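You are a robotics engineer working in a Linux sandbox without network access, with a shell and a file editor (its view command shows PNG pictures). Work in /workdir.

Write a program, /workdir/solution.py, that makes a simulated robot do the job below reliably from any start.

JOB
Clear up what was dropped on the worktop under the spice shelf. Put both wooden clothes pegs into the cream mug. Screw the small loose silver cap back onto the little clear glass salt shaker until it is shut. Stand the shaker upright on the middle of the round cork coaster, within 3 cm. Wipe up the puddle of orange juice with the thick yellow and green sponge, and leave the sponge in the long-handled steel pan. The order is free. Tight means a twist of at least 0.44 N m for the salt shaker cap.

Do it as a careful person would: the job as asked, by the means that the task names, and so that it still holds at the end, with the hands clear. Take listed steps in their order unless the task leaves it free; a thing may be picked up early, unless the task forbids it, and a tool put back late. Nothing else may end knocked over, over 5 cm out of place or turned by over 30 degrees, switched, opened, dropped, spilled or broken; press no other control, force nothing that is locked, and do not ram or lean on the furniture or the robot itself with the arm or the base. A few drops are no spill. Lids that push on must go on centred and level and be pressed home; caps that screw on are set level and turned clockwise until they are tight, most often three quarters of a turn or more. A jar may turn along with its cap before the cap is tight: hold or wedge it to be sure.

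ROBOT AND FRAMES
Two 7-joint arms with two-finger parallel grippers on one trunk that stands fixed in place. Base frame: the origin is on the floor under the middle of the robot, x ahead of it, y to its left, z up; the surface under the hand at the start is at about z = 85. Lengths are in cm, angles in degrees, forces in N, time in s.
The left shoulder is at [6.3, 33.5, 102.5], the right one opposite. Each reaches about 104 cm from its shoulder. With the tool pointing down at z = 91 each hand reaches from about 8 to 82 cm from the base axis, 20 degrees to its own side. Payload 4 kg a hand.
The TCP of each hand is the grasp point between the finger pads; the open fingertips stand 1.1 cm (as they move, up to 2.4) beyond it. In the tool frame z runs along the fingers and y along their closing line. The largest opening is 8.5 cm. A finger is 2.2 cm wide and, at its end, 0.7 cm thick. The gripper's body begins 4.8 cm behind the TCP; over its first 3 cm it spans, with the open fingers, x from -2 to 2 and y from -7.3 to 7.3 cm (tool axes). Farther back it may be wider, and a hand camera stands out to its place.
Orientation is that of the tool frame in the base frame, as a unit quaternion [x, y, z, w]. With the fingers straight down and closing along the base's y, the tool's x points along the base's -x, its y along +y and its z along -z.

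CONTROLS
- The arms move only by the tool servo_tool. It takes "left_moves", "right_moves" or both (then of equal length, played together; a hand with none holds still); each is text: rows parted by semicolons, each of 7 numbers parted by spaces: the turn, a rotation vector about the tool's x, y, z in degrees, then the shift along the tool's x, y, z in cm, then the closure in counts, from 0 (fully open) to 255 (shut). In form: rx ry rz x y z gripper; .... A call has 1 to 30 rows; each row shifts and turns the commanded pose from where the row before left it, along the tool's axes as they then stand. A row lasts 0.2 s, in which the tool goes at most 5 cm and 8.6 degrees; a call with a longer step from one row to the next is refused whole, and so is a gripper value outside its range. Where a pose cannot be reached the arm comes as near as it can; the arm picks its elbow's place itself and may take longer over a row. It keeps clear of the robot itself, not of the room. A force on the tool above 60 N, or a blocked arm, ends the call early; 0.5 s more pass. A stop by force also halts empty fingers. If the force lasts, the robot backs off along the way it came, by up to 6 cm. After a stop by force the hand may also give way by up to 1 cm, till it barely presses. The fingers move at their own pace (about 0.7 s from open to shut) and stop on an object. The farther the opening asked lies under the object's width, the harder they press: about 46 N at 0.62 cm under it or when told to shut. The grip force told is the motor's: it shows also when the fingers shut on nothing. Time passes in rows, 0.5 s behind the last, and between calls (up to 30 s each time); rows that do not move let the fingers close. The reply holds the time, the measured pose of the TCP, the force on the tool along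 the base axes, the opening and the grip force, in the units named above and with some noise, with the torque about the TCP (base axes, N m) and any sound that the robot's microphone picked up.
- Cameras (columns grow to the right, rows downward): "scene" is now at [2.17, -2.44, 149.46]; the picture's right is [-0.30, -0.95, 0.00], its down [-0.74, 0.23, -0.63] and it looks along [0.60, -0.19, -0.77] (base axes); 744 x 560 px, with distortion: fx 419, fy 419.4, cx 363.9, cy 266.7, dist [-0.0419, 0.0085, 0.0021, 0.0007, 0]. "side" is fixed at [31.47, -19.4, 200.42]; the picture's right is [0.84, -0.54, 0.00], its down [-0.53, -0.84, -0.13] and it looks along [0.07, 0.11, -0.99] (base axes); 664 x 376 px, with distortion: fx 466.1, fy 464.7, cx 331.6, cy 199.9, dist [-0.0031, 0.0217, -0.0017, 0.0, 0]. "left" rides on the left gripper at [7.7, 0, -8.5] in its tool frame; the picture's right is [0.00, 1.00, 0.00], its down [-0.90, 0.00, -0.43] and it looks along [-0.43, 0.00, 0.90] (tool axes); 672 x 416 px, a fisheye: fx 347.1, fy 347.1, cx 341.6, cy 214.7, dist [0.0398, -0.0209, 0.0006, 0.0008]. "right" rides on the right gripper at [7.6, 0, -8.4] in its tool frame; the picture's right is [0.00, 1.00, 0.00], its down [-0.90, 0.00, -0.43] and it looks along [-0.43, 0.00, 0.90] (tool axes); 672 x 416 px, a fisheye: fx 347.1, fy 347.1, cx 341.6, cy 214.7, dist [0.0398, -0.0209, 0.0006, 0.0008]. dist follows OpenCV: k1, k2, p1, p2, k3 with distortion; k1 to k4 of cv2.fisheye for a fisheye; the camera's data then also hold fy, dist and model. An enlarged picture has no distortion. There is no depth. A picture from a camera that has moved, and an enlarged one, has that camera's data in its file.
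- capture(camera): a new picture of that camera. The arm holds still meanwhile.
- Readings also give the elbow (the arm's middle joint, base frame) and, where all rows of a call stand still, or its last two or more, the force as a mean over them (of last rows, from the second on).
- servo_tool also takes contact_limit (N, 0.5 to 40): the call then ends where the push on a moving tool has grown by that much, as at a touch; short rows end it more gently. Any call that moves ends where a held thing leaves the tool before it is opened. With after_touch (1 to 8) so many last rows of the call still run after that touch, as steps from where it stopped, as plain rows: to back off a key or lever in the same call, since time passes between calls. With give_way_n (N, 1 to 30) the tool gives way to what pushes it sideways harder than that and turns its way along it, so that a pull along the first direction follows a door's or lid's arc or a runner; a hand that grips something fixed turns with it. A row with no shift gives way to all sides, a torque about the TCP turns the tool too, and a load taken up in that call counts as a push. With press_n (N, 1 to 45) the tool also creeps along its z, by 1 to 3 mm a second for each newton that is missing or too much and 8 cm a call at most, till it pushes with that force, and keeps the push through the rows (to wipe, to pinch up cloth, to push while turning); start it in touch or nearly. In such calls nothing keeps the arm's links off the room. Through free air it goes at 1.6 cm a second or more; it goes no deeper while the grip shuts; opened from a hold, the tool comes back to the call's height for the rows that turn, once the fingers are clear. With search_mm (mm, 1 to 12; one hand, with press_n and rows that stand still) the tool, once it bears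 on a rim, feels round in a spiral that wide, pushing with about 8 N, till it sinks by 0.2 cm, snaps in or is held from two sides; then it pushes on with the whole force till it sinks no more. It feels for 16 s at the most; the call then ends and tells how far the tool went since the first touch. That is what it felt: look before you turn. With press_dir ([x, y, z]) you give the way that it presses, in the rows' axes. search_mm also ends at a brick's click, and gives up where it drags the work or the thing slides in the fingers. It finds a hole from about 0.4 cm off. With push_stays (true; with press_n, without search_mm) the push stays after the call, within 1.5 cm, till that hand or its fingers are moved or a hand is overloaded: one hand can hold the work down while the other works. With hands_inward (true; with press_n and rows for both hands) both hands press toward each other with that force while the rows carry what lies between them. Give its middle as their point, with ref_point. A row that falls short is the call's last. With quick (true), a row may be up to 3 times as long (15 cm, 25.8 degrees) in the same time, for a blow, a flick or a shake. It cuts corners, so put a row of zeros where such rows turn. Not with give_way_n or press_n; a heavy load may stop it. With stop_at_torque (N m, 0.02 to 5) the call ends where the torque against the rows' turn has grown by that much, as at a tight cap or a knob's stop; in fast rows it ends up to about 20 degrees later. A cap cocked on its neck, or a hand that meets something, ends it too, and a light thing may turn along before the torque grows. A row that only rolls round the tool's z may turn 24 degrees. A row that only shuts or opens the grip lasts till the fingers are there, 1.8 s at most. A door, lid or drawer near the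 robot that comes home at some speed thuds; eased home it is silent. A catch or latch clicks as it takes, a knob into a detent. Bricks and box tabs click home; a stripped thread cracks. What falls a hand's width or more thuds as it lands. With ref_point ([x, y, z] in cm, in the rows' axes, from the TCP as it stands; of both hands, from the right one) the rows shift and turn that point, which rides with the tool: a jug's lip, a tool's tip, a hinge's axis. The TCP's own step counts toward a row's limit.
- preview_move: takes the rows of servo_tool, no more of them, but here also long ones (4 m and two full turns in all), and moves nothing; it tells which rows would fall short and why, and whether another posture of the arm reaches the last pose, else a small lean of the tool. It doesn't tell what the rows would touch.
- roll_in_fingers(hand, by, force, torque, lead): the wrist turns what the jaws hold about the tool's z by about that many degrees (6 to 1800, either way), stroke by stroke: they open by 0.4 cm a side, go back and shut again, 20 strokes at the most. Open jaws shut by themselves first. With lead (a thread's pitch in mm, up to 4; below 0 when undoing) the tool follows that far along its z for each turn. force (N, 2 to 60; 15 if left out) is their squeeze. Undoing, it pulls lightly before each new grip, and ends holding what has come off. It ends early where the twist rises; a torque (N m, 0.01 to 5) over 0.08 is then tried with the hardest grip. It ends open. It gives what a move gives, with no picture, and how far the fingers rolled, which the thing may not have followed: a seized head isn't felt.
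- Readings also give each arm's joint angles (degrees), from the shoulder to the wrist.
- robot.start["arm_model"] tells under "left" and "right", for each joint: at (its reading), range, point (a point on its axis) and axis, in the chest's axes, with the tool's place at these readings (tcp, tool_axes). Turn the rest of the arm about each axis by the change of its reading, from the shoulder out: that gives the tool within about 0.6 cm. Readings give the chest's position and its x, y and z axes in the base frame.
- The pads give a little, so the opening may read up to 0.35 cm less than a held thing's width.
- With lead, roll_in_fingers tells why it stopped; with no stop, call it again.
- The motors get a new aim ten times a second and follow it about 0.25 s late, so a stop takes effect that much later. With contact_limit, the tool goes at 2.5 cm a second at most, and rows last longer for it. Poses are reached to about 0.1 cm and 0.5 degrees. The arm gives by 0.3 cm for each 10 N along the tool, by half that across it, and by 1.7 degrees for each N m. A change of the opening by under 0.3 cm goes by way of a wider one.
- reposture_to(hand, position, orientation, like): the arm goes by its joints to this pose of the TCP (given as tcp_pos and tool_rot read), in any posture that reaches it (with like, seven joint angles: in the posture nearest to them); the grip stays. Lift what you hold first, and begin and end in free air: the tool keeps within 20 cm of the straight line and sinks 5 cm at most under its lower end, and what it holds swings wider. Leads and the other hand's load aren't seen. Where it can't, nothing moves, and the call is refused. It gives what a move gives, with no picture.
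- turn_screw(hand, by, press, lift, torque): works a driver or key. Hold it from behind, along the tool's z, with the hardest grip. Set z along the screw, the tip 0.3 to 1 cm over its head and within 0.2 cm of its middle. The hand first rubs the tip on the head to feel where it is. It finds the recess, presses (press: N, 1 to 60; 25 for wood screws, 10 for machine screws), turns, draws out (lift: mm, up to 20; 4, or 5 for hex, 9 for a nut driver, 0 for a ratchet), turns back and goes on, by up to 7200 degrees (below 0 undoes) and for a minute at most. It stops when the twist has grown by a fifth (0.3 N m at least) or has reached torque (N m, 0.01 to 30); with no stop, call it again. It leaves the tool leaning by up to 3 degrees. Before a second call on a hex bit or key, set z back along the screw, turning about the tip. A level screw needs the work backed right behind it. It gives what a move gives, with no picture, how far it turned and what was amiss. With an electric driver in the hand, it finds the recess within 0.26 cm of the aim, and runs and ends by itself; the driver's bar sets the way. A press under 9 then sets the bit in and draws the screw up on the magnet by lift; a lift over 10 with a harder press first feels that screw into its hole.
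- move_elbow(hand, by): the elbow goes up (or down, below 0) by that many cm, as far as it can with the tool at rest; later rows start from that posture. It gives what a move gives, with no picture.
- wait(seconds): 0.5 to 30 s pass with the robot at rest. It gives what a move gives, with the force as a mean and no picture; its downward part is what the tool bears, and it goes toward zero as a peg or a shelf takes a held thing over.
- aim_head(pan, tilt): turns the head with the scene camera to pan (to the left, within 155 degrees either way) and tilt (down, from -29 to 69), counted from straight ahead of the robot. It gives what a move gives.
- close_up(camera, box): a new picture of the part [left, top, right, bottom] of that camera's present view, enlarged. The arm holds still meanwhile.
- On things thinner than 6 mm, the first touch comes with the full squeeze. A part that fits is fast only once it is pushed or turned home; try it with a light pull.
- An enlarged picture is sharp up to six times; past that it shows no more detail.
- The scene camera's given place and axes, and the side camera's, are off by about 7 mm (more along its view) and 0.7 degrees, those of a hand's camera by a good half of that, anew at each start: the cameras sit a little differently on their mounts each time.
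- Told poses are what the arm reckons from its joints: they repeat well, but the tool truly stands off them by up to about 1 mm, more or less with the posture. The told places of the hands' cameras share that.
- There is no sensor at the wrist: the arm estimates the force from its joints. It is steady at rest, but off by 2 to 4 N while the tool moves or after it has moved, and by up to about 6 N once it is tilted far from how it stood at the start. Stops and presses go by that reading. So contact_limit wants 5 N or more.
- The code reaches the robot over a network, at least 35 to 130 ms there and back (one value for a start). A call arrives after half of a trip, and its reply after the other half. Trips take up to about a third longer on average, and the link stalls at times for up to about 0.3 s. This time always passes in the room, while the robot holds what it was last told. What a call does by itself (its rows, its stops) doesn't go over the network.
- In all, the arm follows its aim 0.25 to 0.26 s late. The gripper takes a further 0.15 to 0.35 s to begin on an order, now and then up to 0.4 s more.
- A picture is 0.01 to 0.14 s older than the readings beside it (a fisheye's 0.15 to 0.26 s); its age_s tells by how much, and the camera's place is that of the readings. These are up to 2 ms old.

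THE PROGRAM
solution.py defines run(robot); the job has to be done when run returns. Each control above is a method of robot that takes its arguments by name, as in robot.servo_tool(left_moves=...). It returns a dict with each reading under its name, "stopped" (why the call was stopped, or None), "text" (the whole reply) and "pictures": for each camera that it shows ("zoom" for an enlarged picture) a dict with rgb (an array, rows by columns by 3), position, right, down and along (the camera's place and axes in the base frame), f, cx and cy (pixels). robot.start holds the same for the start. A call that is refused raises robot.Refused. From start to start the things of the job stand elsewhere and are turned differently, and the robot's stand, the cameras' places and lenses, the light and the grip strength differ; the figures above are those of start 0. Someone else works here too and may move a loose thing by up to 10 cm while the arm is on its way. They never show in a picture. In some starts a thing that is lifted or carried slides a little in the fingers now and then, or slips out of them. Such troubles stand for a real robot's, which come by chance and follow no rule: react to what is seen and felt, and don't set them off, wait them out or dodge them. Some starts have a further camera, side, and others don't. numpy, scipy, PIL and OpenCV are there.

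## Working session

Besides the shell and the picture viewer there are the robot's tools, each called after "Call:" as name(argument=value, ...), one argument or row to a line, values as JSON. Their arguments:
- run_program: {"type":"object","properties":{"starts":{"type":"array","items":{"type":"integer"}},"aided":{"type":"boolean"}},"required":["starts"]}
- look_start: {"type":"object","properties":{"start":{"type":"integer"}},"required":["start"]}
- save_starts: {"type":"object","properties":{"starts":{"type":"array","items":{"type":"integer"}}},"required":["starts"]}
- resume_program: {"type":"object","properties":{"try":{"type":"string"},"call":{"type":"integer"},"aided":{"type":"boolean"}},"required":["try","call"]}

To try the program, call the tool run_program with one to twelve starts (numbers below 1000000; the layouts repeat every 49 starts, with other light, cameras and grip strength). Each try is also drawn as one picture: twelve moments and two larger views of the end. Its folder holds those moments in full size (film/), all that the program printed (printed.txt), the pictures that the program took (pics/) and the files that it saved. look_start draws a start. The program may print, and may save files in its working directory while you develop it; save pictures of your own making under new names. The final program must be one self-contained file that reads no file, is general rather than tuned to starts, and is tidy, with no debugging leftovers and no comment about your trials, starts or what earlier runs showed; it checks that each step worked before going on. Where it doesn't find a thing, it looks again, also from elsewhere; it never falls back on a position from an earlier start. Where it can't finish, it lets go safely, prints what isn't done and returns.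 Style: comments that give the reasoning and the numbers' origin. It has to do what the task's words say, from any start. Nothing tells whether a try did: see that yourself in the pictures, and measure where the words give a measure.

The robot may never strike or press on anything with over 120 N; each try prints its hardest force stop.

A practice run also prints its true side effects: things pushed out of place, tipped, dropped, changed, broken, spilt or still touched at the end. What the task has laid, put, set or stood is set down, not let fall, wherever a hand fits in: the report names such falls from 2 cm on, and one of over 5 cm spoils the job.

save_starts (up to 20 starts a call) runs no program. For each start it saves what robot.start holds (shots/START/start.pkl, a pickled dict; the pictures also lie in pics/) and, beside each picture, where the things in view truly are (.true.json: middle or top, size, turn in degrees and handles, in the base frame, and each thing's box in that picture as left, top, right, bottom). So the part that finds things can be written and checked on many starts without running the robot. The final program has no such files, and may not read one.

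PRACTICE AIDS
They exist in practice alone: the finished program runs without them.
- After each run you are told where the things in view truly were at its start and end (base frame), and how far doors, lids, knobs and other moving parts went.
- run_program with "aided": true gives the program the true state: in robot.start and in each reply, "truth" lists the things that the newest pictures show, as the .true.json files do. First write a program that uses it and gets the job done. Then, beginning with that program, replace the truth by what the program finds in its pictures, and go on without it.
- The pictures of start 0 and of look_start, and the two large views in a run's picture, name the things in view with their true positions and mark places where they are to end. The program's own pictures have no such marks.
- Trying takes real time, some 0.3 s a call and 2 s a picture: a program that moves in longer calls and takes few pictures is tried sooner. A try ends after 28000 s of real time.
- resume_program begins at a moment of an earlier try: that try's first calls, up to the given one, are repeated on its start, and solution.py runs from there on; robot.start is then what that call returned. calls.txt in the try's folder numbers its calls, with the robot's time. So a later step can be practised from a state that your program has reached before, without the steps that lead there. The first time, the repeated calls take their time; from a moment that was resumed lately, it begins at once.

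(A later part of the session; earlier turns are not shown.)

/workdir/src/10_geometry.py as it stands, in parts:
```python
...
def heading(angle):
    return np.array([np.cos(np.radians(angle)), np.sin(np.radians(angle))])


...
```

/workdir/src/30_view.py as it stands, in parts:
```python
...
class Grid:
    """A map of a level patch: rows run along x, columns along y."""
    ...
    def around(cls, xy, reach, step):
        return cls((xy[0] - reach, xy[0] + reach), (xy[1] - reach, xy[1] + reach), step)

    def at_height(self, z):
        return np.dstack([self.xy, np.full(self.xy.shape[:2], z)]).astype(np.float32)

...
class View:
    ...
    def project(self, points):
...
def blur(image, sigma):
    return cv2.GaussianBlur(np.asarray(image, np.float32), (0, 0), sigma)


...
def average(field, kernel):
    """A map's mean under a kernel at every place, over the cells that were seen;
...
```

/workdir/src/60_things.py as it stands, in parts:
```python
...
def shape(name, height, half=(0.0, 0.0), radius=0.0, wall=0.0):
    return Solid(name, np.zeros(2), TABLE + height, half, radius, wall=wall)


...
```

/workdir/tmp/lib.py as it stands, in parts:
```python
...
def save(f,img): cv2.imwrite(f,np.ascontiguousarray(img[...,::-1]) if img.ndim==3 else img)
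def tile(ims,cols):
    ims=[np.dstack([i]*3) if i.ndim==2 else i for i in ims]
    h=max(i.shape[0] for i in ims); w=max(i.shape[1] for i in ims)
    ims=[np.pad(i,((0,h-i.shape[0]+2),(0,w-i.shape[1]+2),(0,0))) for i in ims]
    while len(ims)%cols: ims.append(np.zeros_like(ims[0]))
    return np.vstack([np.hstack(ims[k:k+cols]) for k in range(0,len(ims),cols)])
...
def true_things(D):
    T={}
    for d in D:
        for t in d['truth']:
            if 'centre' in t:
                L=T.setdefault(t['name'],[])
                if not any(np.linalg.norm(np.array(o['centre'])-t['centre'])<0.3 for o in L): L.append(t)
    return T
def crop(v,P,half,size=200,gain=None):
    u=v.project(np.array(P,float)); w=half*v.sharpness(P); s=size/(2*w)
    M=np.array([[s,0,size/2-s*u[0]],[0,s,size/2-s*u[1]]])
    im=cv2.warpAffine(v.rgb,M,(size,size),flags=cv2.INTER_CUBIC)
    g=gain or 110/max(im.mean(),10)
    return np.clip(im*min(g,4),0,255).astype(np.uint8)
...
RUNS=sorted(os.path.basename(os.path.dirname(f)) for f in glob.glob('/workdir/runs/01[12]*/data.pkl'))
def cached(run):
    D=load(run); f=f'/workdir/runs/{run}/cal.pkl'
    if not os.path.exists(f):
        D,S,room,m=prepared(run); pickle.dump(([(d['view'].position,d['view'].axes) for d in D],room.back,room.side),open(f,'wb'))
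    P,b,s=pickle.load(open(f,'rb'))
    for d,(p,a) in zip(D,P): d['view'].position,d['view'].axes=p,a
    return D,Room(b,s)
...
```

View /workdir/tmp/a.png

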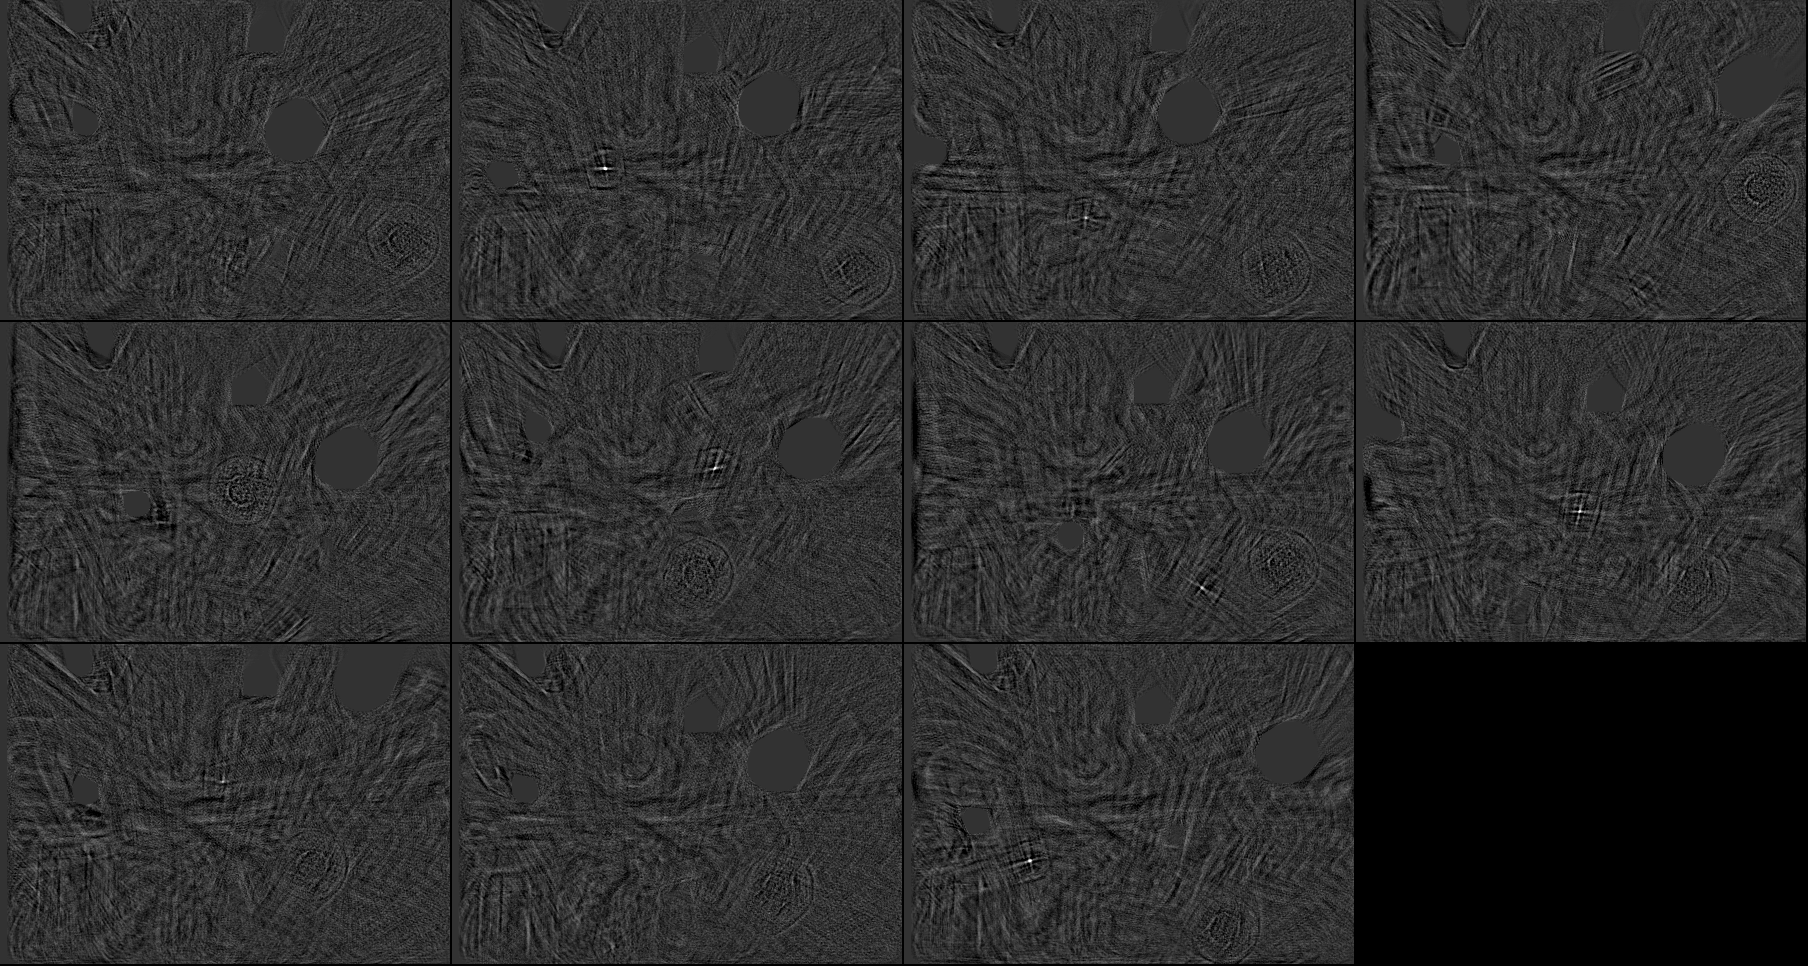

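```bash
cd /workdir; cat > tmp/t14.py <<'E'
from lib import *
ims=[]
for tag in('scenezoom','scene shaker','hoverzoom salt shaker'):
  for run in RUNS:
    D,room=cached(run); T=true_things(D); P=np.array(T['salt shaker'][0]['centre'])
    v=min([d['view'] for d in D if d['tag']==tag],key=lambda v:np.linalg.norm(v.project(P)-[372,280]))
    L=np.log(v.rgb.mean(2)+15); b=blur(L,0.8)
    hxx,hyy,hxy=(cv2.Sobel(b,cv2.CV_32F,*o,ksize=3)/4 for o in((2,0),(0,2),(1,1)))
    e=np.sqrt((hxx-hyy)**2+4*hxy**2); v.rgb=np.dstack([e/np.median(e)*30]*3); ims.append(crop(v,P,6,170,1))
save('tmp/a.png',tile(ims,11))
E
python3 tmp/t14.py 2>&1 | grep -v -i "warn"
```

```text
(no output)
```

View /workdir/tmp/a.png

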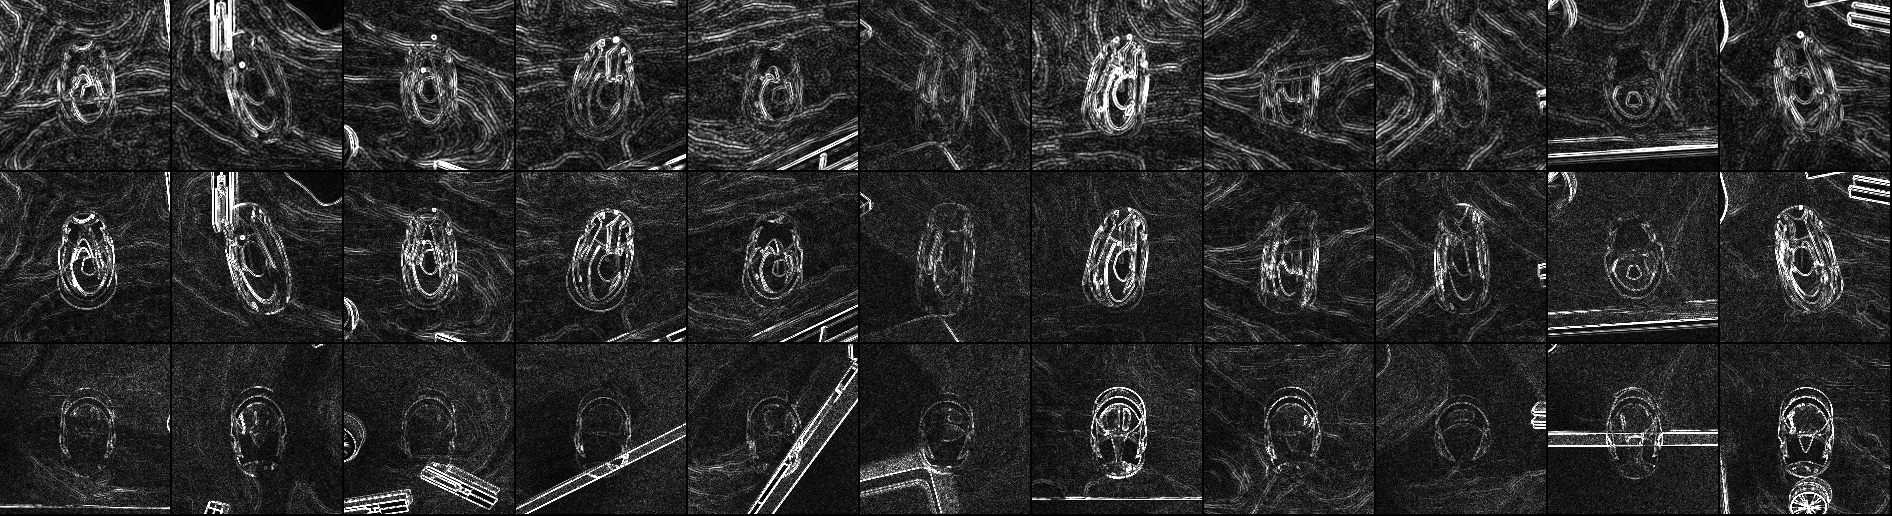

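```bash
cd /workdir; mv src/65_glass.py old/glass_sheen.py; cat > src/65_glass.py <<'E'


# ---------------------------------------------------------------------------
# Seeing the glass shaker
#
# Clear glass is all but invisible in plain pictures.  Enlarged to 25 pixels a
# centimetre or more, though, the marble's veins are soft while the glass still
# has hair-thin edges, and those are matched with the outline it should have.
# ---------------------------------------------------------------------------

# Outer radius at heights over the foot.
SHAKER_PROFILE = np.array([(0.9, 2.1), (1.6, 2.07), (2.3, 2.04), (3.0, 2.0), (3.7, 1.97), (4.4, 1.93),
                           (5.1, 1.88), (5.8, 1.78), (6.4, 1.63), (7.1, 1.45)])


def fine_edges(view):
    """Like edge_field, but in the picture itself, for its finest detail only, and
    measured against the grain and the veins round about."""
    light = np.sqrt(view.rgb.mean(2) + 5)
    down, right = np.gradient(blur(light, 0.6) - blur(light, 1.5))
    energy = blur(right * right + down * down, 1.3)
    grain = np.exp(blur(np.log(energy + 1e-9), 15))
    edges = blur(np.dstack([right * right - down * down, 2 * right * down]), 1.3) / (energy + 2.5 * grain)[..., None]
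    return np.where(view.free[..., None] > 0, edges, np.nan).astype(np.float32)


def outline_votes(view, edges, centres, axis, radius, taper=0.0, angle=None, side=1):
    """How well the picture's edges follow a body of revolution at one of its rings:
    where the line of sight grazes it on one side, or at an angle from its near point."""
    sight = view.position - centres
    along = sight @ axis
    inward = sight - along[..., None] * axis
    distance = np.linalg.norm(inward, axis=-1, keepdims=True) + 1e-6
    inward /= distance
    across = np.cross(axis, inward)
    if angle is None:
        cos = np.clip((radius - taper * along[..., None]) / distance, -0.95, 0.95)
        sin = side * np.sqrt(1 - cos ** 2)
    else:
        cos, sin = heading(angle)
    normal = cos * inward + sin * across
    tangent = axis - taper * normal if angle is None else cos * across - sin * inward
    pixels = view.project(centres + radius * normal)
    run = (view.project(centres + radius * normal + 0.1 * tangent) - pixels) @ [1, 1j]
    run = (run / (np.abs(run) + 1e-9)) ** 2
    found = cv2.remap(edges, pixels.astype(np.float32), None, cv2.INTER_LINEAR, borderValue=(np.nan, np.nan))
    return -found[..., 0] * run.real - found[..., 1] * run.imag
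E
cat > tmp/t15.py <<'E'
from lib import *
V=[]
for run in RUNS:
    D,room=cached(run); T=true_things(D); c=np.r_[T['salt shaker'][0]['centre'][:2],85]
    for d in D:
        if d['tag'] in('scene shaker','hoverzoom salt shaker'): V.append((d['tag'][:5],d['view'],fine_edges(d['view']),c))
up=np.array([0,0,1.]); rs=np.arange(1.0,2.4,0.05)
def prof(tag,z,**k):
    return np.array([np.nanmean([outline_votes(v,e,(c+z*up)[None,None],up,r,**kk)[0,0] for t,v,e,c in V if t==tag for kk in k['opts']]) for r in rs])
print('r    ',' '.join('%4.2f'%r for r in rs))
for tag in('scene','hover'):
    for z,tp in((0.9,0),(1.6,.04),(2.5,.04),(3.5,.05),(4.5,.06),(5.2,.1),(5.8,.17),(6.4,.25),(7.0,0),(7.5,0)):
        print(tag,z,' '.join('%4d'%(100*x) for x in prof(tag,z,opts=[dict(taper=tp,side=s) for s in(1,-1)])))
    for nm,z,angs in(('base',0.5,(-20,0,20)),('base',0.5,(-65,-50,50,65)),('top',7.8,(160,180,200)),('top',7.8,(120,135,225,240)),('topn',7.8,(-30,0,30))):
        print(tag,nm,' '.join('%4d'%(100*x) for x in prof(tag,z,opts=[dict(angle=a) for a in angs])))
E
python3 tmp/t15.py 2>&1 | grep -v -i "warn"
```

```text
r     1.00 1.05 1.10 1.15 1.20 1.25 1.30 1.35 1.40 1.45 1.50 1.55 1.60 1.65 1.70 1.75 1.80 1.85 1.90 1.95 2.00 2.05 2.10 2.15 2.20 2.25 2.30 2.35
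scene 0.9   19   16   16   18   21   20   18   18   21   23   23   21   18   19   23   26   28   26   22   20   22   26   27   22   12    5    0   -1
scene 1.6   12   12   15   17   16   17   15   13   14   17   21   23   24   22   21   23   25   27   30   33   29   22   14    7    0   -2   -4   -3
scene 2.5   15   16   20   21   20   19   18   18   19   23   24   22   25   31   36   41   44   45   43   38   29   18    8    1   -1   -1   -1   -3
scene 3.5   20   19   20   24   24   23   22   20   17   16   20   25   31   34   35   40   47   56   59   52   36   20    7    0    0    0    0   -1
scene 4.5   19   19   20   20   19   15   12   12   13   15   19   22   25   30   39   50   61   67   61   45   25    9    0   -1   -1   -1   -2   -2
scene 5.2   10   11   13   14   15   17   20   24   26   26   25   26   27   26   25   28   31   30   24   14    5    0   -2   -1    0    0   -1   -4
scene 5.8    7    7    8   10   14   16   19   23   25   26   25   26   29   32   32   27   19   11    6    3    1    0   -2   -3   -2   -1   -1   -2
scene 6.4    5    8   11   16   21   26   29   26   23   23   25   25   23   15    8    3    1    0    0   -1   -1   -1   -2   -2   -3   -2   -1   -1
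scene 7.0    8    7   10   17   24   28   31   35   42   50   52   43   29   13    3    0   -1   -1   -1   -1   -2   -2   -2   -2   -1   -2   -2   -4
scene 7.5   16   14   14   17   22   25   20   14   12   15   15   13    7    3    0    0    0   -1   -2   -4   -4   -3   -3   -3   -2    0    1    0
scene base   24   22   18   14   10    9   11   12   13   15   15   14   12   10    9    8    8    9    9    6    2    2   10   20   29   32   30   23
scene base   21   23   22   18   13   11   10   11   13   17   21   23   24   22   19   16   13   10    9    8   10   15   23   31   33   26   16    8
scene top   -5   -6   -5   -1    4   10   16   26   35   40   37   26   14    5    1    0    0    2    3    2    2    1    1    1    1    1    1    1
scene top   -9   -8   -5    0    6   12   19   25   30   32   28   18    9    4    2    1    1    1    1    1    0    0   -1   -1    0    0    0    0
scene topn   -6   -7   -7   -5    0    5    9    8    2    0   -3   -6   -9  -10  -10   -8   -6   -5   -5   -4   -4   -5   -8  -12  -15  -16  -16  -16
hover 0.9   12   11    9    8    8    6    4    5    5    4    5    9   16   25   30   32   30   24   21   22   25   25   22   17   12    7    2    0
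hover 1.6    7    8   10   11    9    8    7    7    7    6    5    5    5    8   15   23   28   29   32   33   29   22   19   14    8    3    0   -1
hover 2.5    4    5    7    7    6    3    2    2    3    6   12   19   24   26   28   34   41   45   41   34   28   19   10    3    0   -1    0    1
hover 3.5    5    3    1    1    1    2    3    6   10   15   21   28   28   28   31   31   35   38   37   32   26   18   10    2    0    0    0    0
hover 4.5   -2   -3   -3   -3   -3    0    5    6   10   14   16   16   13    8   11   16   22   23   21   20   14    6    0    1    0   -2   -1    0
hover 5.2   -2   -3   -2   -2    0    5   11   14   17   20   21   24   25   25   26   23   20   18   13    8    7    3   -1   -4   -4   -4   -4   -4
hover 5.8   -2   -4   -3    1    6   10   15   16   17   21   23   20   23   23   21   16   14   11    4    0   -1   -2   -2   -2   -5   -5   -4   -2
hover 6.4    0    3   10   18   22   25   25   23   26   29   34   34   31   26   19   14    8    4    2    2    4    4    3    0   -1   -1    0   -1
hover 7.0    1    6   12   14   14   21   28   34   38   35   35   32   24   15    8    5    4    1    0   -1   -2   -1   -1    0   -1   -2    0   -2
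hover 7.5   11   18   24   26   27   25   27   23   19   18   18   15   10    4    3    1   -1   -2   -2   -1   -2   -2   -4   -2   -3   -4   -3   -4
hover base    2    0    0    0    3   15   35   51   51   39   24   12    9    8    5    4    6    8    9   11   19   32   38   32   21    9    2    0
hover base   19   13    8    5    3    2    5   12   20   28   35   36   33   25   18   16   11    6    5    7   12   17   18   15   12   10    5    0
hover top   -1    0    0    0    0    2    7   11   19   28   33   33   26   13    4    1    0    1    1    1    1    0    0    0   -1   -3   -1    1
hover top    1   -1   -2    0    4    7   10   14   19   23   23   18   13   10    6    1    0   -1   -1    0    0    1    3    4    4    3    1    0
hover topn   -1    0    0    5   12   15   15   15   15   13    9    4    0    3    2    0   -5   -7   -7   -9  -13  -15  -18  -18  -17  -16  -15  -14
```

```bash
cd /workdir; python3 - <<'E'
s=open('src/65_glass.py').read()
a=s.index("# Outer radius at"); b=s.index("def fine_edges")
s=s[:a]+'''# The shaker's outer radius at heights over its foot, fitted to those edges.
SHAKER_PROFILE = np.array([(0.25, 2.08), (0.9, 2.06), (1.6, 2.0), (2.5, 1.94), (3.5, 1.9), (4.5, 1.86),
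                           (5.2, 1.8), (5.8, 1.68), (6.4, 1.53), (7.0, 1.49), (7.8, 1.47)])
UP = np.array([0.0, 0.0, 1.0])


'''+s[b:]
s=s.replace('''    found = cv2.remap(edges, pixels.astype(np.float32), None, cv2.INTER_LINEAR, borderValue=(np.nan, np.nan))
''','''    column, row = np.clip(np.rint(pixels), 0, np.array(edges.shape[1::-1]) - 1).astype(int).T
    found = edges[row, column]  # the picture's border is NaN
''')
s+='''

def shaker_parts(view, edges, feet, axis, stride):
    """Mean votes (4, n) for the shaker's two sides, foot and lip; NaN for a hidden part."""
    heights = np.arange(1.0, 7.1, 0.33)
    radii = np.interp(heights, *SHAKER_PROFILE.T)
    tapers = np.minimum(-np.gradient(radii, heights), 0.15)
    parts = [[dict(height=h, radius=r, taper=t, side=side) for h, r, t in zip(heights, radii, tapers)]
             for side in (1, -1)]
    parts.append([dict(height=0.25, radius=2.08, angle=angle) for angle in range(-75, 76, 15)])
    parts.append([dict(height=7.8, radius=1.47, angle=angle) for angle in range(110, 251, 14)])
    means = []
    for probes in parts:
        votes = np.array([outline_votes(view, edges, feet + probe.pop("height") * axis, axis, **probe)
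                          for probe in probes[stride // 2::stride]])
        seen = np.isfinite(votes).sum(0)
        means.append(np.where(seen > 0.4 * len(votes), np.nansum(votes, 0) / np.maximum(seen, 1), np.nan))
    return np.array(means)


def shaker_score(view, edges, feet, axis=UP, stride=1):
    """A geometric mean, so that a few strong edges of some other thing don't pass
    for the whole outline.  A hidden part counts as a poor one."""
    parts = np.nan_to_num(shaker_parts(view, edges, feet, axis, stride), nan=0.05)
    return np.exp(np.average(np.log(np.maximum(parts, -0.05) + 0.1), 0, (3, 3, 2, 2))) - 0.1
'''
open('src/65_glass.py','w').write(s)
E
cat > tmp/t15.py <<'E'
from lib import *
for run in RUNS:
    D,room=cached(run); T=true_things(D); c=np.array(T['salt shaker'][0]['centre'][:2]); out=run[4:]
    for tag in('scene shaker','hoverzoom salt shaker','scene cap'):
        v=[d['view'] for d in D if d['tag']==tag][0]; e=fine_edges(v); t=time.time()
        g=Grid.around(c if 'sh' in tag else T['salt shaker cap'][0]['centre'],13,0.1); F=g.at_height(85).reshape(-1,3); d=np.linalg.norm(F[:,:2]-c,axis=1)
        s0=shaker_score(v,e,F,stride=3); t=time.time()-t; sc=shaker_score(v,e,F); k=np.argmax(np.where(d<0.5,sc,-1))
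        out+=' | %s %.2f e %.2f false %.2f'%(tag[:5],sc[k],d[k],sc[d>1].max())
        if 'sh' in tag: out+=' rank %d '%((s0>s0[k]).sum())+str(shaker_parts(v,e,F[k:k+1],UP,1)[:,0])
    print(out,'%.1fs'%t)
E
python3 tmp/t15.py 2>&1 | grep -v -i "warn"
```

```text
start0 | scene 0.44 e 0.14 false 0.20 rank 1 [0.44 0.43 0.64 0.3 ] | hover 0.33 e 0.14 false 0.19 rank 0 [0.46 0.28 0.34 0.24] | scene 0.05 e 7.39 false 0.13 0.3s
start20 | scene 0.45 e 0.10 false 0.22 rank 0 [0.5  0.52 0.35 0.38] | hover 0.36 e 0.10 false 0.21 rank 0 [0.48 0.35 0.32 0.28] | scene 0.05 e 30.78 false 0.13 0.3s
start9 | scene 0.47 e 0.00 false 0.24 rank 0 [0.55 0.48 0.37 0.47] | hover 0.23 e 0.10 false 0.13 rank 0 [0.18 0.29 0.22 0.23] | scene 0.48 e 0.00 false 0.25 0.3s
start10 | scene 0.51 e 0.14 false 0.22 rank 0 [0.47 0.57 0.66 0.38] | hover 0.34 e 0.14 false 0.15 rank 0 [0.4  0.41 0.27 0.26] | scene 0.05 e 14.24 false 0.18 0.3s
start12 | scene 0.42 e 0.10 false 0.24 rank 0 [0.46 0.5  0.33 0.35] | hover 0.27 e 0.00 false 0.17 rank 2 [0.42 0.34 0.13 0.18] | scene 0.05 e 12.04 false 0.13 0.3s
start16 | scene 0.35 e 0.10 false 0.15 rank 0 [0.42 0.37 0.24 0.37] | hover 0.32 e 0.14 false 0.12 rank 0 [0.35 0.38 0.21 0.3 ] | scene 0.05 e 31.39 false 0.11 0.3s
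start22 | scene 0.45 e 0.10 false 0.23 rank 0 [0.6  0.6  0.29 0.28] | hover 0.55 e 0.10 false 0.22 rank 1 [0.43 0.54 0.79 0.53] | scene 0.05 e 24.72 false 0.13 0.3s
start25 | scene 0.40 e 0.14 false 0.20 rank 1 [0.5  0.38 0.42 0.3 ] | hover 0.36 e 0.20 false 0.20 rank 0 [0.39 0.43 0.51 0.17] | scene 0.05 e 29.82 false 0.15 0.3s
start26 | scene 0.41 e 0.10 false 0.18 rank 0 [0.37 0.42 0.42 0.47] | hover 0.28 e 0.10 false 0.15 rank 0 [0.35 0.35 0.28 0.13] | scene 0.05 e 31.84 false 0.14 0.3s
start3 | scene 0.20 e 0.41 false 0.18 rank 7 [0.37 0.25 0.01 0.22] | hover 0.32 e 0.10 false 0.16 rank 0 [0.29 0.35 0.41 0.26] | scene 0.16 e 0.22 false 0.14 0.3s
start4 | scene 0.45 e 0.00 false 0.21 rank 1 [0.59 0.47 0.39 0.32] | hover 0.53 e 0.00 false 0.21 rank 1 [0.49 0.47 0.65 0.55] | scene 0.17 e 0.10 false 0.18 0.3s
```

```bash
cd /workdir && ls -la src tmp runs && cat src/10_geometry.py src/20_arm.py
```

```text
runs:
total 84
drwxr-xr-x 21 agent agent 4096 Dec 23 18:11 .
drwxr-xr-x  9 agent agent 4096 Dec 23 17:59 ..
drwxr-xr-x  4 agent agent 4096 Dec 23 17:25 003_start0
drwxr-xr-x  4 agent agent 4096 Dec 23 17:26 004_start0
drwxr-xr-x  4 agent agent 4096 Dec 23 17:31 005_start0
drwxr-xr-x  4 agent agent 4096 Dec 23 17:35 006_start0
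drwxr-xr-x  4 agent agent 4096 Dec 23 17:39 007_start0
drwxr-xr-x  4 agent agent 4096 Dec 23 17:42 008_start0
drwxr-xr-x  4 agent agent 4096 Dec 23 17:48 009_start0
drwxr-xr-x  4 agent agent 4096 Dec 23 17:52 010_start0
drwxr-xr-x  4 agent agent 4096 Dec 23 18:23 011_start0
drwxr-xr-x  4 agent agent 4096 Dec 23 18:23 011_start20
drwxr-xr-x  4 agent agent 4096 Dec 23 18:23 011_start9
drwxr-xr-x  4 agent agent 4096 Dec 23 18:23 012_start10
drwxr-xr-x  4 agent agent 4096 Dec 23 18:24 012_start12
drwxr-xr-x  4 agent agent 4096 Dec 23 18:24 012_start16
drwxr-xr-x  4 agent agent 4096 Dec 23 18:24 012_start22
drwxr-xr-x  4 agent agent 4096 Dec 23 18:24 012_start25
drwxr-xr-x  4 agent agent 4096 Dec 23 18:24 012_start26
drwxr-xr-x  4 agent agent 4096 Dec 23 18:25 012_start3
drwxr-xr-x  4 agent agent 4096 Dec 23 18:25 012_start4

src:
total 68
drwxr-xr-x 2 agent agent  4096 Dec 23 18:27 .
drwxr-xr-x 9 agent agent  4096 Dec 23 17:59 ..
-rw-r--r-- 1 agent agent  2689 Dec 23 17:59 10_geometry.py
-rw-r--r-- 1 agent agent  7075 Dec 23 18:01 20_arm.py
-rw-r--r-- 1 agent agent  7738 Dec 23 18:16 30_view.py
-rw-r--r-- 1 agent agent  2859 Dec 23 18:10 40_room.py
-rw-r--r-- 1 agent agent  4343 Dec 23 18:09 45_calibrate.py
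-rw-r--r-- 1 agent agent 14540 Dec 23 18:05 50_motion.py
-rw-r--r-- 1 agent agent  5698 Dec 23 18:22 60_things.py
-rw-r--r-- 1 agent agent  3923 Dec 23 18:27 65_glass.py

tmp:
total 20260
drwxr-xr-x 2 agent agent    4096 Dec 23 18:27 .
drwxr-xr-x 9 agent agent    4096 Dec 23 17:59 ..
-rw-r--r-- 1 agent agent 2418698 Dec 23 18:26 a.png
-rw-r--r-- 1 agent agent 2009800 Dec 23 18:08 b.png
-rw-r--r-- 1 agent agent 1772934 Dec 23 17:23 c.png
-rw-r--r-- 1 agent agent    1360 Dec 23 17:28 cam.py
-rw-r--r-- 1 agent agent    4421 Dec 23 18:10 collect.py
-rw-r--r-- 1 agent agent     733 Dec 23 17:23 crop.py
-rw-r--r-- 1 agent agent    3128 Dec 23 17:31 k.py
-rw-r--r-- 1 agent agent    4168 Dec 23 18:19 lib.py
-rw-r--r-- 1 agent agent 3444286 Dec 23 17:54 m0.png
-rw-r--r-- 1 agent agent 2689936 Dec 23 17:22 m1.png
-rw-r--r-- 1 agent agent 2856628 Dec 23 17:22 m2.png
-rw-r--r-- 1 agent agent 2718108 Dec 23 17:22 m3.png
-rw-r--r-- 1 agent agent 2712671 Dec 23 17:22 m4.png
-rw-r--r-- 1 agent agent     663 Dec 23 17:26 mm.py
-rw-r--r-- 1 agent agent     546 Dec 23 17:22 mont.py
-rw-r--r-- 1 agent agent     812 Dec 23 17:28 o.py
-rw-r--r-- 1 agent agent    1218 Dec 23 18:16 t10.py
-rw-r--r-- 1 agent agent    1865 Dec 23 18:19 t11.py
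-rw-r--r-- 1 agent agent    1229 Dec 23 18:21 t12.py
-rw-r--r-- 1 agent agent    1092 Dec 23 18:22 t13.py
-rw-r--r-- 1 agent agent     563 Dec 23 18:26 t14.py
-rw-r--r-- 1 agent agent     767 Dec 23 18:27 t15.py
-rw-r--r-- 1 agent agent     564 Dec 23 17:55 t2.py
-rw-r--r-- 1 agent agent     863 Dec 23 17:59 t3.py
-rw-r--r-- 1 agent agent     284 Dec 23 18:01 t4.py
-rw-r--r-- 1 agent agent     686 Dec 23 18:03 t5.py
-rw-r--r-- 1 agent agent     598 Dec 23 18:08 t6.py
-rw-r--r-- 1 agent agent    1072 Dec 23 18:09 t7.py
-rw-r--r-- 1 agent agent    1994 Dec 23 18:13 t8.py
-rw-r--r-- 1 agent agent    1200 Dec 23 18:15 t9.py
-rw-r--r-- 1 agent agent     872 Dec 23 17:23 tab.py
import itertools
from dataclasses import dataclass, replace

import cv2
import numpy as np
from scipy import ndimage, optimize
from scipy.spatial.transform import Rotation

HANDS = ("left", "right")
TABLE = 85.0  # height of the worktop, from the task


# ---------------------------------------------------------------------------
# Poses
#
# A pose is [x, y, z, lean_x, lean_y, yaw].  The yaw is the heading of the
# hand's camera side while the fingers point down; the lean then swings the
# fingertips towards (lean_x, lean_y) by that vector's length in degrees.
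# Unlike quaternions these numbers say which way round the wrist has to roll.
# ---------------------------------------------------------------------------

def rotation(vector):
    """Matrices of rotation vectors in degrees, for any leading shape."""
    vector = np.asarray(vector, float)
    flat = Rotation.from_rotvec(vector.reshape(-1, 3), degrees=True)
    return flat.as_matrix().reshape(vector.shape + (3,))


def rotation_vector(matrix):
    return Rotation.from_matrix(matrix).as_rotvec(degrees=True)


def heading(angle):
    return np.array([np.cos(np.radians(angle)), np.sin(np.radians(angle))])


def bearing(vector):
    return float(np.degrees(np.arctan2(vector[1], vector[0])))


def wrap(angle, period=360):
    return (angle + period / 2) % period - period / 2


def make_pose(xy, z, yaw, lean=0.0, towards=None):
    """By default the hand leans so that its camera comes on top."""
    return np.r_[xy[:2], z, lean * heading(yaw if towards is None else towards), yaw]


def axes_of(pose):
    """The tool's x, y and z as columns, for any leading shape."""
    pose = np.asarray(pose, float)
    zero = np.zeros(pose.shape[:-1])
    lean = rotation(np.stack([pose[..., 4], -pose[..., 3], zero], -1))
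    return lean @ rotation(np.stack([zero, zero, pose[..., 5]], -1)) * [1, -1, -1]


def pose_of(position, axes):
    lean = np.degrees(np.arccos(np.clip(-axes[2, 2], -1, 1))) * heading(bearing(axes[:, 2]))
    upright = rotation([-lean[1], lean[0], 0]) @ axes
    return np.r_[position, lean, bearing(upright[:, 0])]


def shifted(pose, x=0.0, y=0.0, z=0.0, yaw=0.0):
    return pose + np.array([x, y, z, 0, 0, yaw])


def placed(pose, point, target):
    """The pose, moved so that a point in the tool's frame comes to the target."""
    return np.r_[np.asarray(target) - axes_of(pose) @ point, pose[3:]]


def steps_between(a, b, shift, turn):
    """How many steps of at most this shift and turn lead from pose a to pose b."""
    change = np.asarray(b) - a
    angle = np.linalg.norm(change[..., 3:], axis=-1)
    return np.maximum(np.linalg.norm(change[..., :3], axis=-1) / shift, angle / turn)


# ---------------------------------------------------------------------------
# The robot's shape and kinematics
# ---------------------------------------------------------------------------

FULL_OPENING = 8.53  # as read with the gripper at 0 counts; it is linear down to 255


def counts_for(opening):
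    return int(np.clip(round(255 * (1 - opening / FULL_OPENING)), 0, 255))


def tip_reach(opening):
    """How far the fingertips stand beyond the TCP.  The fingers swing on
    5.75 cm links, which gives the stated 1.1 cm when open and 2.4 near shut."""
    return np.sqrt(5.75 ** 2 - (3.7 - (FULL_OPENING - opening) / 2) ** 2) - 3.3


def hand_spheres(opening):
    """Spheres (x, y, z, radius; tool frame) that fill the hand: the task's
    measures of fingers, body and camera, and the wrist as pictures show it."""
    tip, pad = tip_reach(opening), opening / 2
    knuckle = pad + 2.55
    side = [(0.7, pad + 0.4, tip - back, 0.42) for back in (0.4, 1.2, 2.1, 3.0)]
    side += [(0.5, pad + 0.9, tip - 2.9, 0.65), (1.2, pad + 0.8, tip - 4.45, 0.85),
             (0.8, knuckle, tip - 5.1, 0.8), (1.2, (pad + 2.1) / 2, (tip - 12.2) / 2, 0.95)]
    spheres = [(sx * x, sy * y, z, r) for x, y, z, r in side for sx in (-1, 1) for sy in (-1, 1)]
    for sy in (-1, 1):
        spheres += [(0, sy * (knuckle + 5.4) / 2, -5.6, 1.3), (0, sy * (4.4 + pad / 3), -7.8, 1.6),
                    (0, sy * 2.0, -8.4, 2.5), (5.4, sy * 2.4, -15.5, 2.7)]
    spheres += [(7.7, 0, -8.5, 2.1), (5.0, 0, -10.5, 1.8), (-3.7, 0, -12.0, 1.5),
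                (0, 0, -11.5, 3.9), (0, 0, -15.0, 4.4), (0, 0, -19.0, 4.5),
                (0, 0, -23.0, 4.5), (0, 0, -27.0, 5.0)]
    return np.array(spheres, float)


class Arm:
    """Kinematics from robot.start["arm_model"], for many postures at once."""

    # Spheres along shoulder - elbow - wrist: (link, share of its length, radius).
    LINKS = ([(0, s, 5.6) for s in (0.15, 0.3, 0.45, 0.6, 0.75, 0.88)] + [(1, 0.0, 7.0)]
             + [(1, s, 5.3) for s in (0.2, 0.4, 0.6, 0.8)] + [(1, 1.0, 5.8)])

    def __init__(self, model, chest_position, chest_axes):
        chest = np.array(chest_axes, float)
        self.at = np.array(model["at"], float)
        self.range = np.array(model["range"], float)
        self.points = np.array(model["point"]) @ chest + chest_position
        self.tcp = np.array(model["tcp"]) @ chest + chest_position
        self.tool = (np.array(model["tool_axes"]) @ chest).T
        axes = np.array(model["axis"]) @ chest
        self.axes = axes / np.linalg.norm(axes, axis=1, keepdims=True)
        self.cross = np.array([np.cross(np.eye(3), axis) for axis in self.axes])
        self.shoulder = self.points[1]

    def forward(self, joints):
        """For (n, 7) angles: joint points, joint axes, tool axes and TCP."""
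        angles = np.radians(joints - self.at)[..., None, None]
        turns = np.eye(3) + np.sin(angles) * self.cross + (1 - np.cos(angles)) * (self.cross @ self.cross)
        total = np.broadcast_to(np.eye(3), (len(joints), 3, 3))
        points, axes = [np.broadcast_to(self.points[0], (len(joints), 3))], []
        for i, link in enumerate(np.diff(np.vstack([self.points, self.tcp]), axis=0)):
            axes.append(total @ self.axes[i])
            total = total @ turns[:, i]
            points.append(points[-1] + total @ link)
        return np.stack(points[:7], 1), np.stack(axes, 1), total @ self.tool, points[7]

    def follow(self, joints, tool, tcp, rounds=2):
        """Moves the joints to the given tool poses by the least change, which is
        how servo_tool places the elbow while no joint is at its limit."""
        for _ in range(rounds):
            points, axes, now, at = self.forward(joints)
            # Metres and radians weigh the same.
            jacobian = np.concatenate([np.cross(axes, at[:, None] - points) / 100, axes], 2)
            error = np.concatenate([(tcp - at) / 100, np.cross(now, tool, axis=1).sum(2) / 2], 1)
            normal = jacobian.transpose(0, 2, 1) @ jacobian + 1e-4 * np.eye(6)
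            joints = joints + np.degrees(jacobian @ np.linalg.solve(normal, error[..., None]))[..., 0]
        return joints

    def spheres(self, joints, hand):
        """Centres (n, m, 3) and radii (m) of the hand's spheres and the links'."""
        points, _, tool, tcp = self.forward(joints)
        bones = points[:, [1, 3, 5]]
        links = [bones[:, i] + share * (bones[:, i + 1] - bones[:, i]) for i, share, _ in self.LINKS]
        centres = np.concatenate([tcp[:, None] + hand[:, :3] @ tool.transpose(0, 2, 1), np.stack(links, 1)], 1)
        return centres, np.r_[hand[:, 3], [radius for _, _, radius in self.LINKS]]

    def slack(self, joints):
        """Degrees to the nearest joint limit.  An elbow that is nearly straight
        counts as one, for the arm then has no reach left."""
        room = np.minimum(joints - self.range[:, 0], self.range[:, 1] - joints)
        return np.minimum(room.min(-1), joints[..., 3] - 12)

    def elbow_up(self, pose):
        """The posture for a pose with the elbow straight above the arm's line
        and the wrist furthest from its limits."""
        tool, tcp = axes_of(pose)[None], pose[None, :3]
        wrist = tcp[0] - 31 * tool[0, :, 2] - self.shoulder  # joint 6 lies 31 cm behind the TCP
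        seeds = np.array([[bearing(wrist) * self.axes[0, 2], 15, 0, 85, 0, 70, roll] for roll in (-120, 0, 120)], float)
        for _ in range(25):
            seeds = self.follow(seeds, tool, tcp, 1)
            seeds[:, 0] -= 0.5 * seeds[:, 2]  # trade the upper arm's twist for the first joint
            seeds[:, 2] *= 0.5
        seeds = wrap(self.follow(seeds, tool, tcp, 4))
        return seeds[np.argmax(self.slack(seeds) - 100 * np.linalg.norm(self.forward(seeds)[3] - tcp, axis=1))]


# ---------------------------------------------------------------------------
# Obstacles
# ---------------------------------------------------------------------------

@dataclass
class Solid:
    """An upright prism over a rounded rectangle; with a wall, only its rim."""
    name: str
    xy: np.ndarray
    top: float
    half: tuple = (0.0, 0.0)
    radius: float = 0.0
    yaw: float = 0.0
    wall: float = 0.0
    bottom: float = 0.0

    def distance(self, points):
        offset = points[..., :2] - np.asarray(self.xy, points.dtype)
        c, s = heading(self.yaw).astype(points.dtype)
        u = np.abs(offset[..., 0] * c + offset[..., 1] * s) - float(self.half[0])
        v = np.abs(offset[..., 1] * c - offset[..., 0] * s) - float(self.half[1])
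        flat = np.hypot(np.maximum(u, 0), np.maximum(v, 0)) + np.minimum(np.maximum(u, v), 0) - self.radius
        if self.wall:
            flat = np.maximum(flat, -flat - self.wall)
        rise = np.maximum(points[..., 2] - self.top, self.bottom - points[..., 2])
        return np.hypot(np.maximum(flat, 0), np.maximum(rise, 0)) + np.minimum(np.maximum(flat, rise), 0)


def block(name, x, y, z):
    return Solid(name, np.array([np.mean(x), np.mean(y)]), z[1], (np.ptp(x) / 2, np.ptp(y) / 2), bottom=z[0])
```

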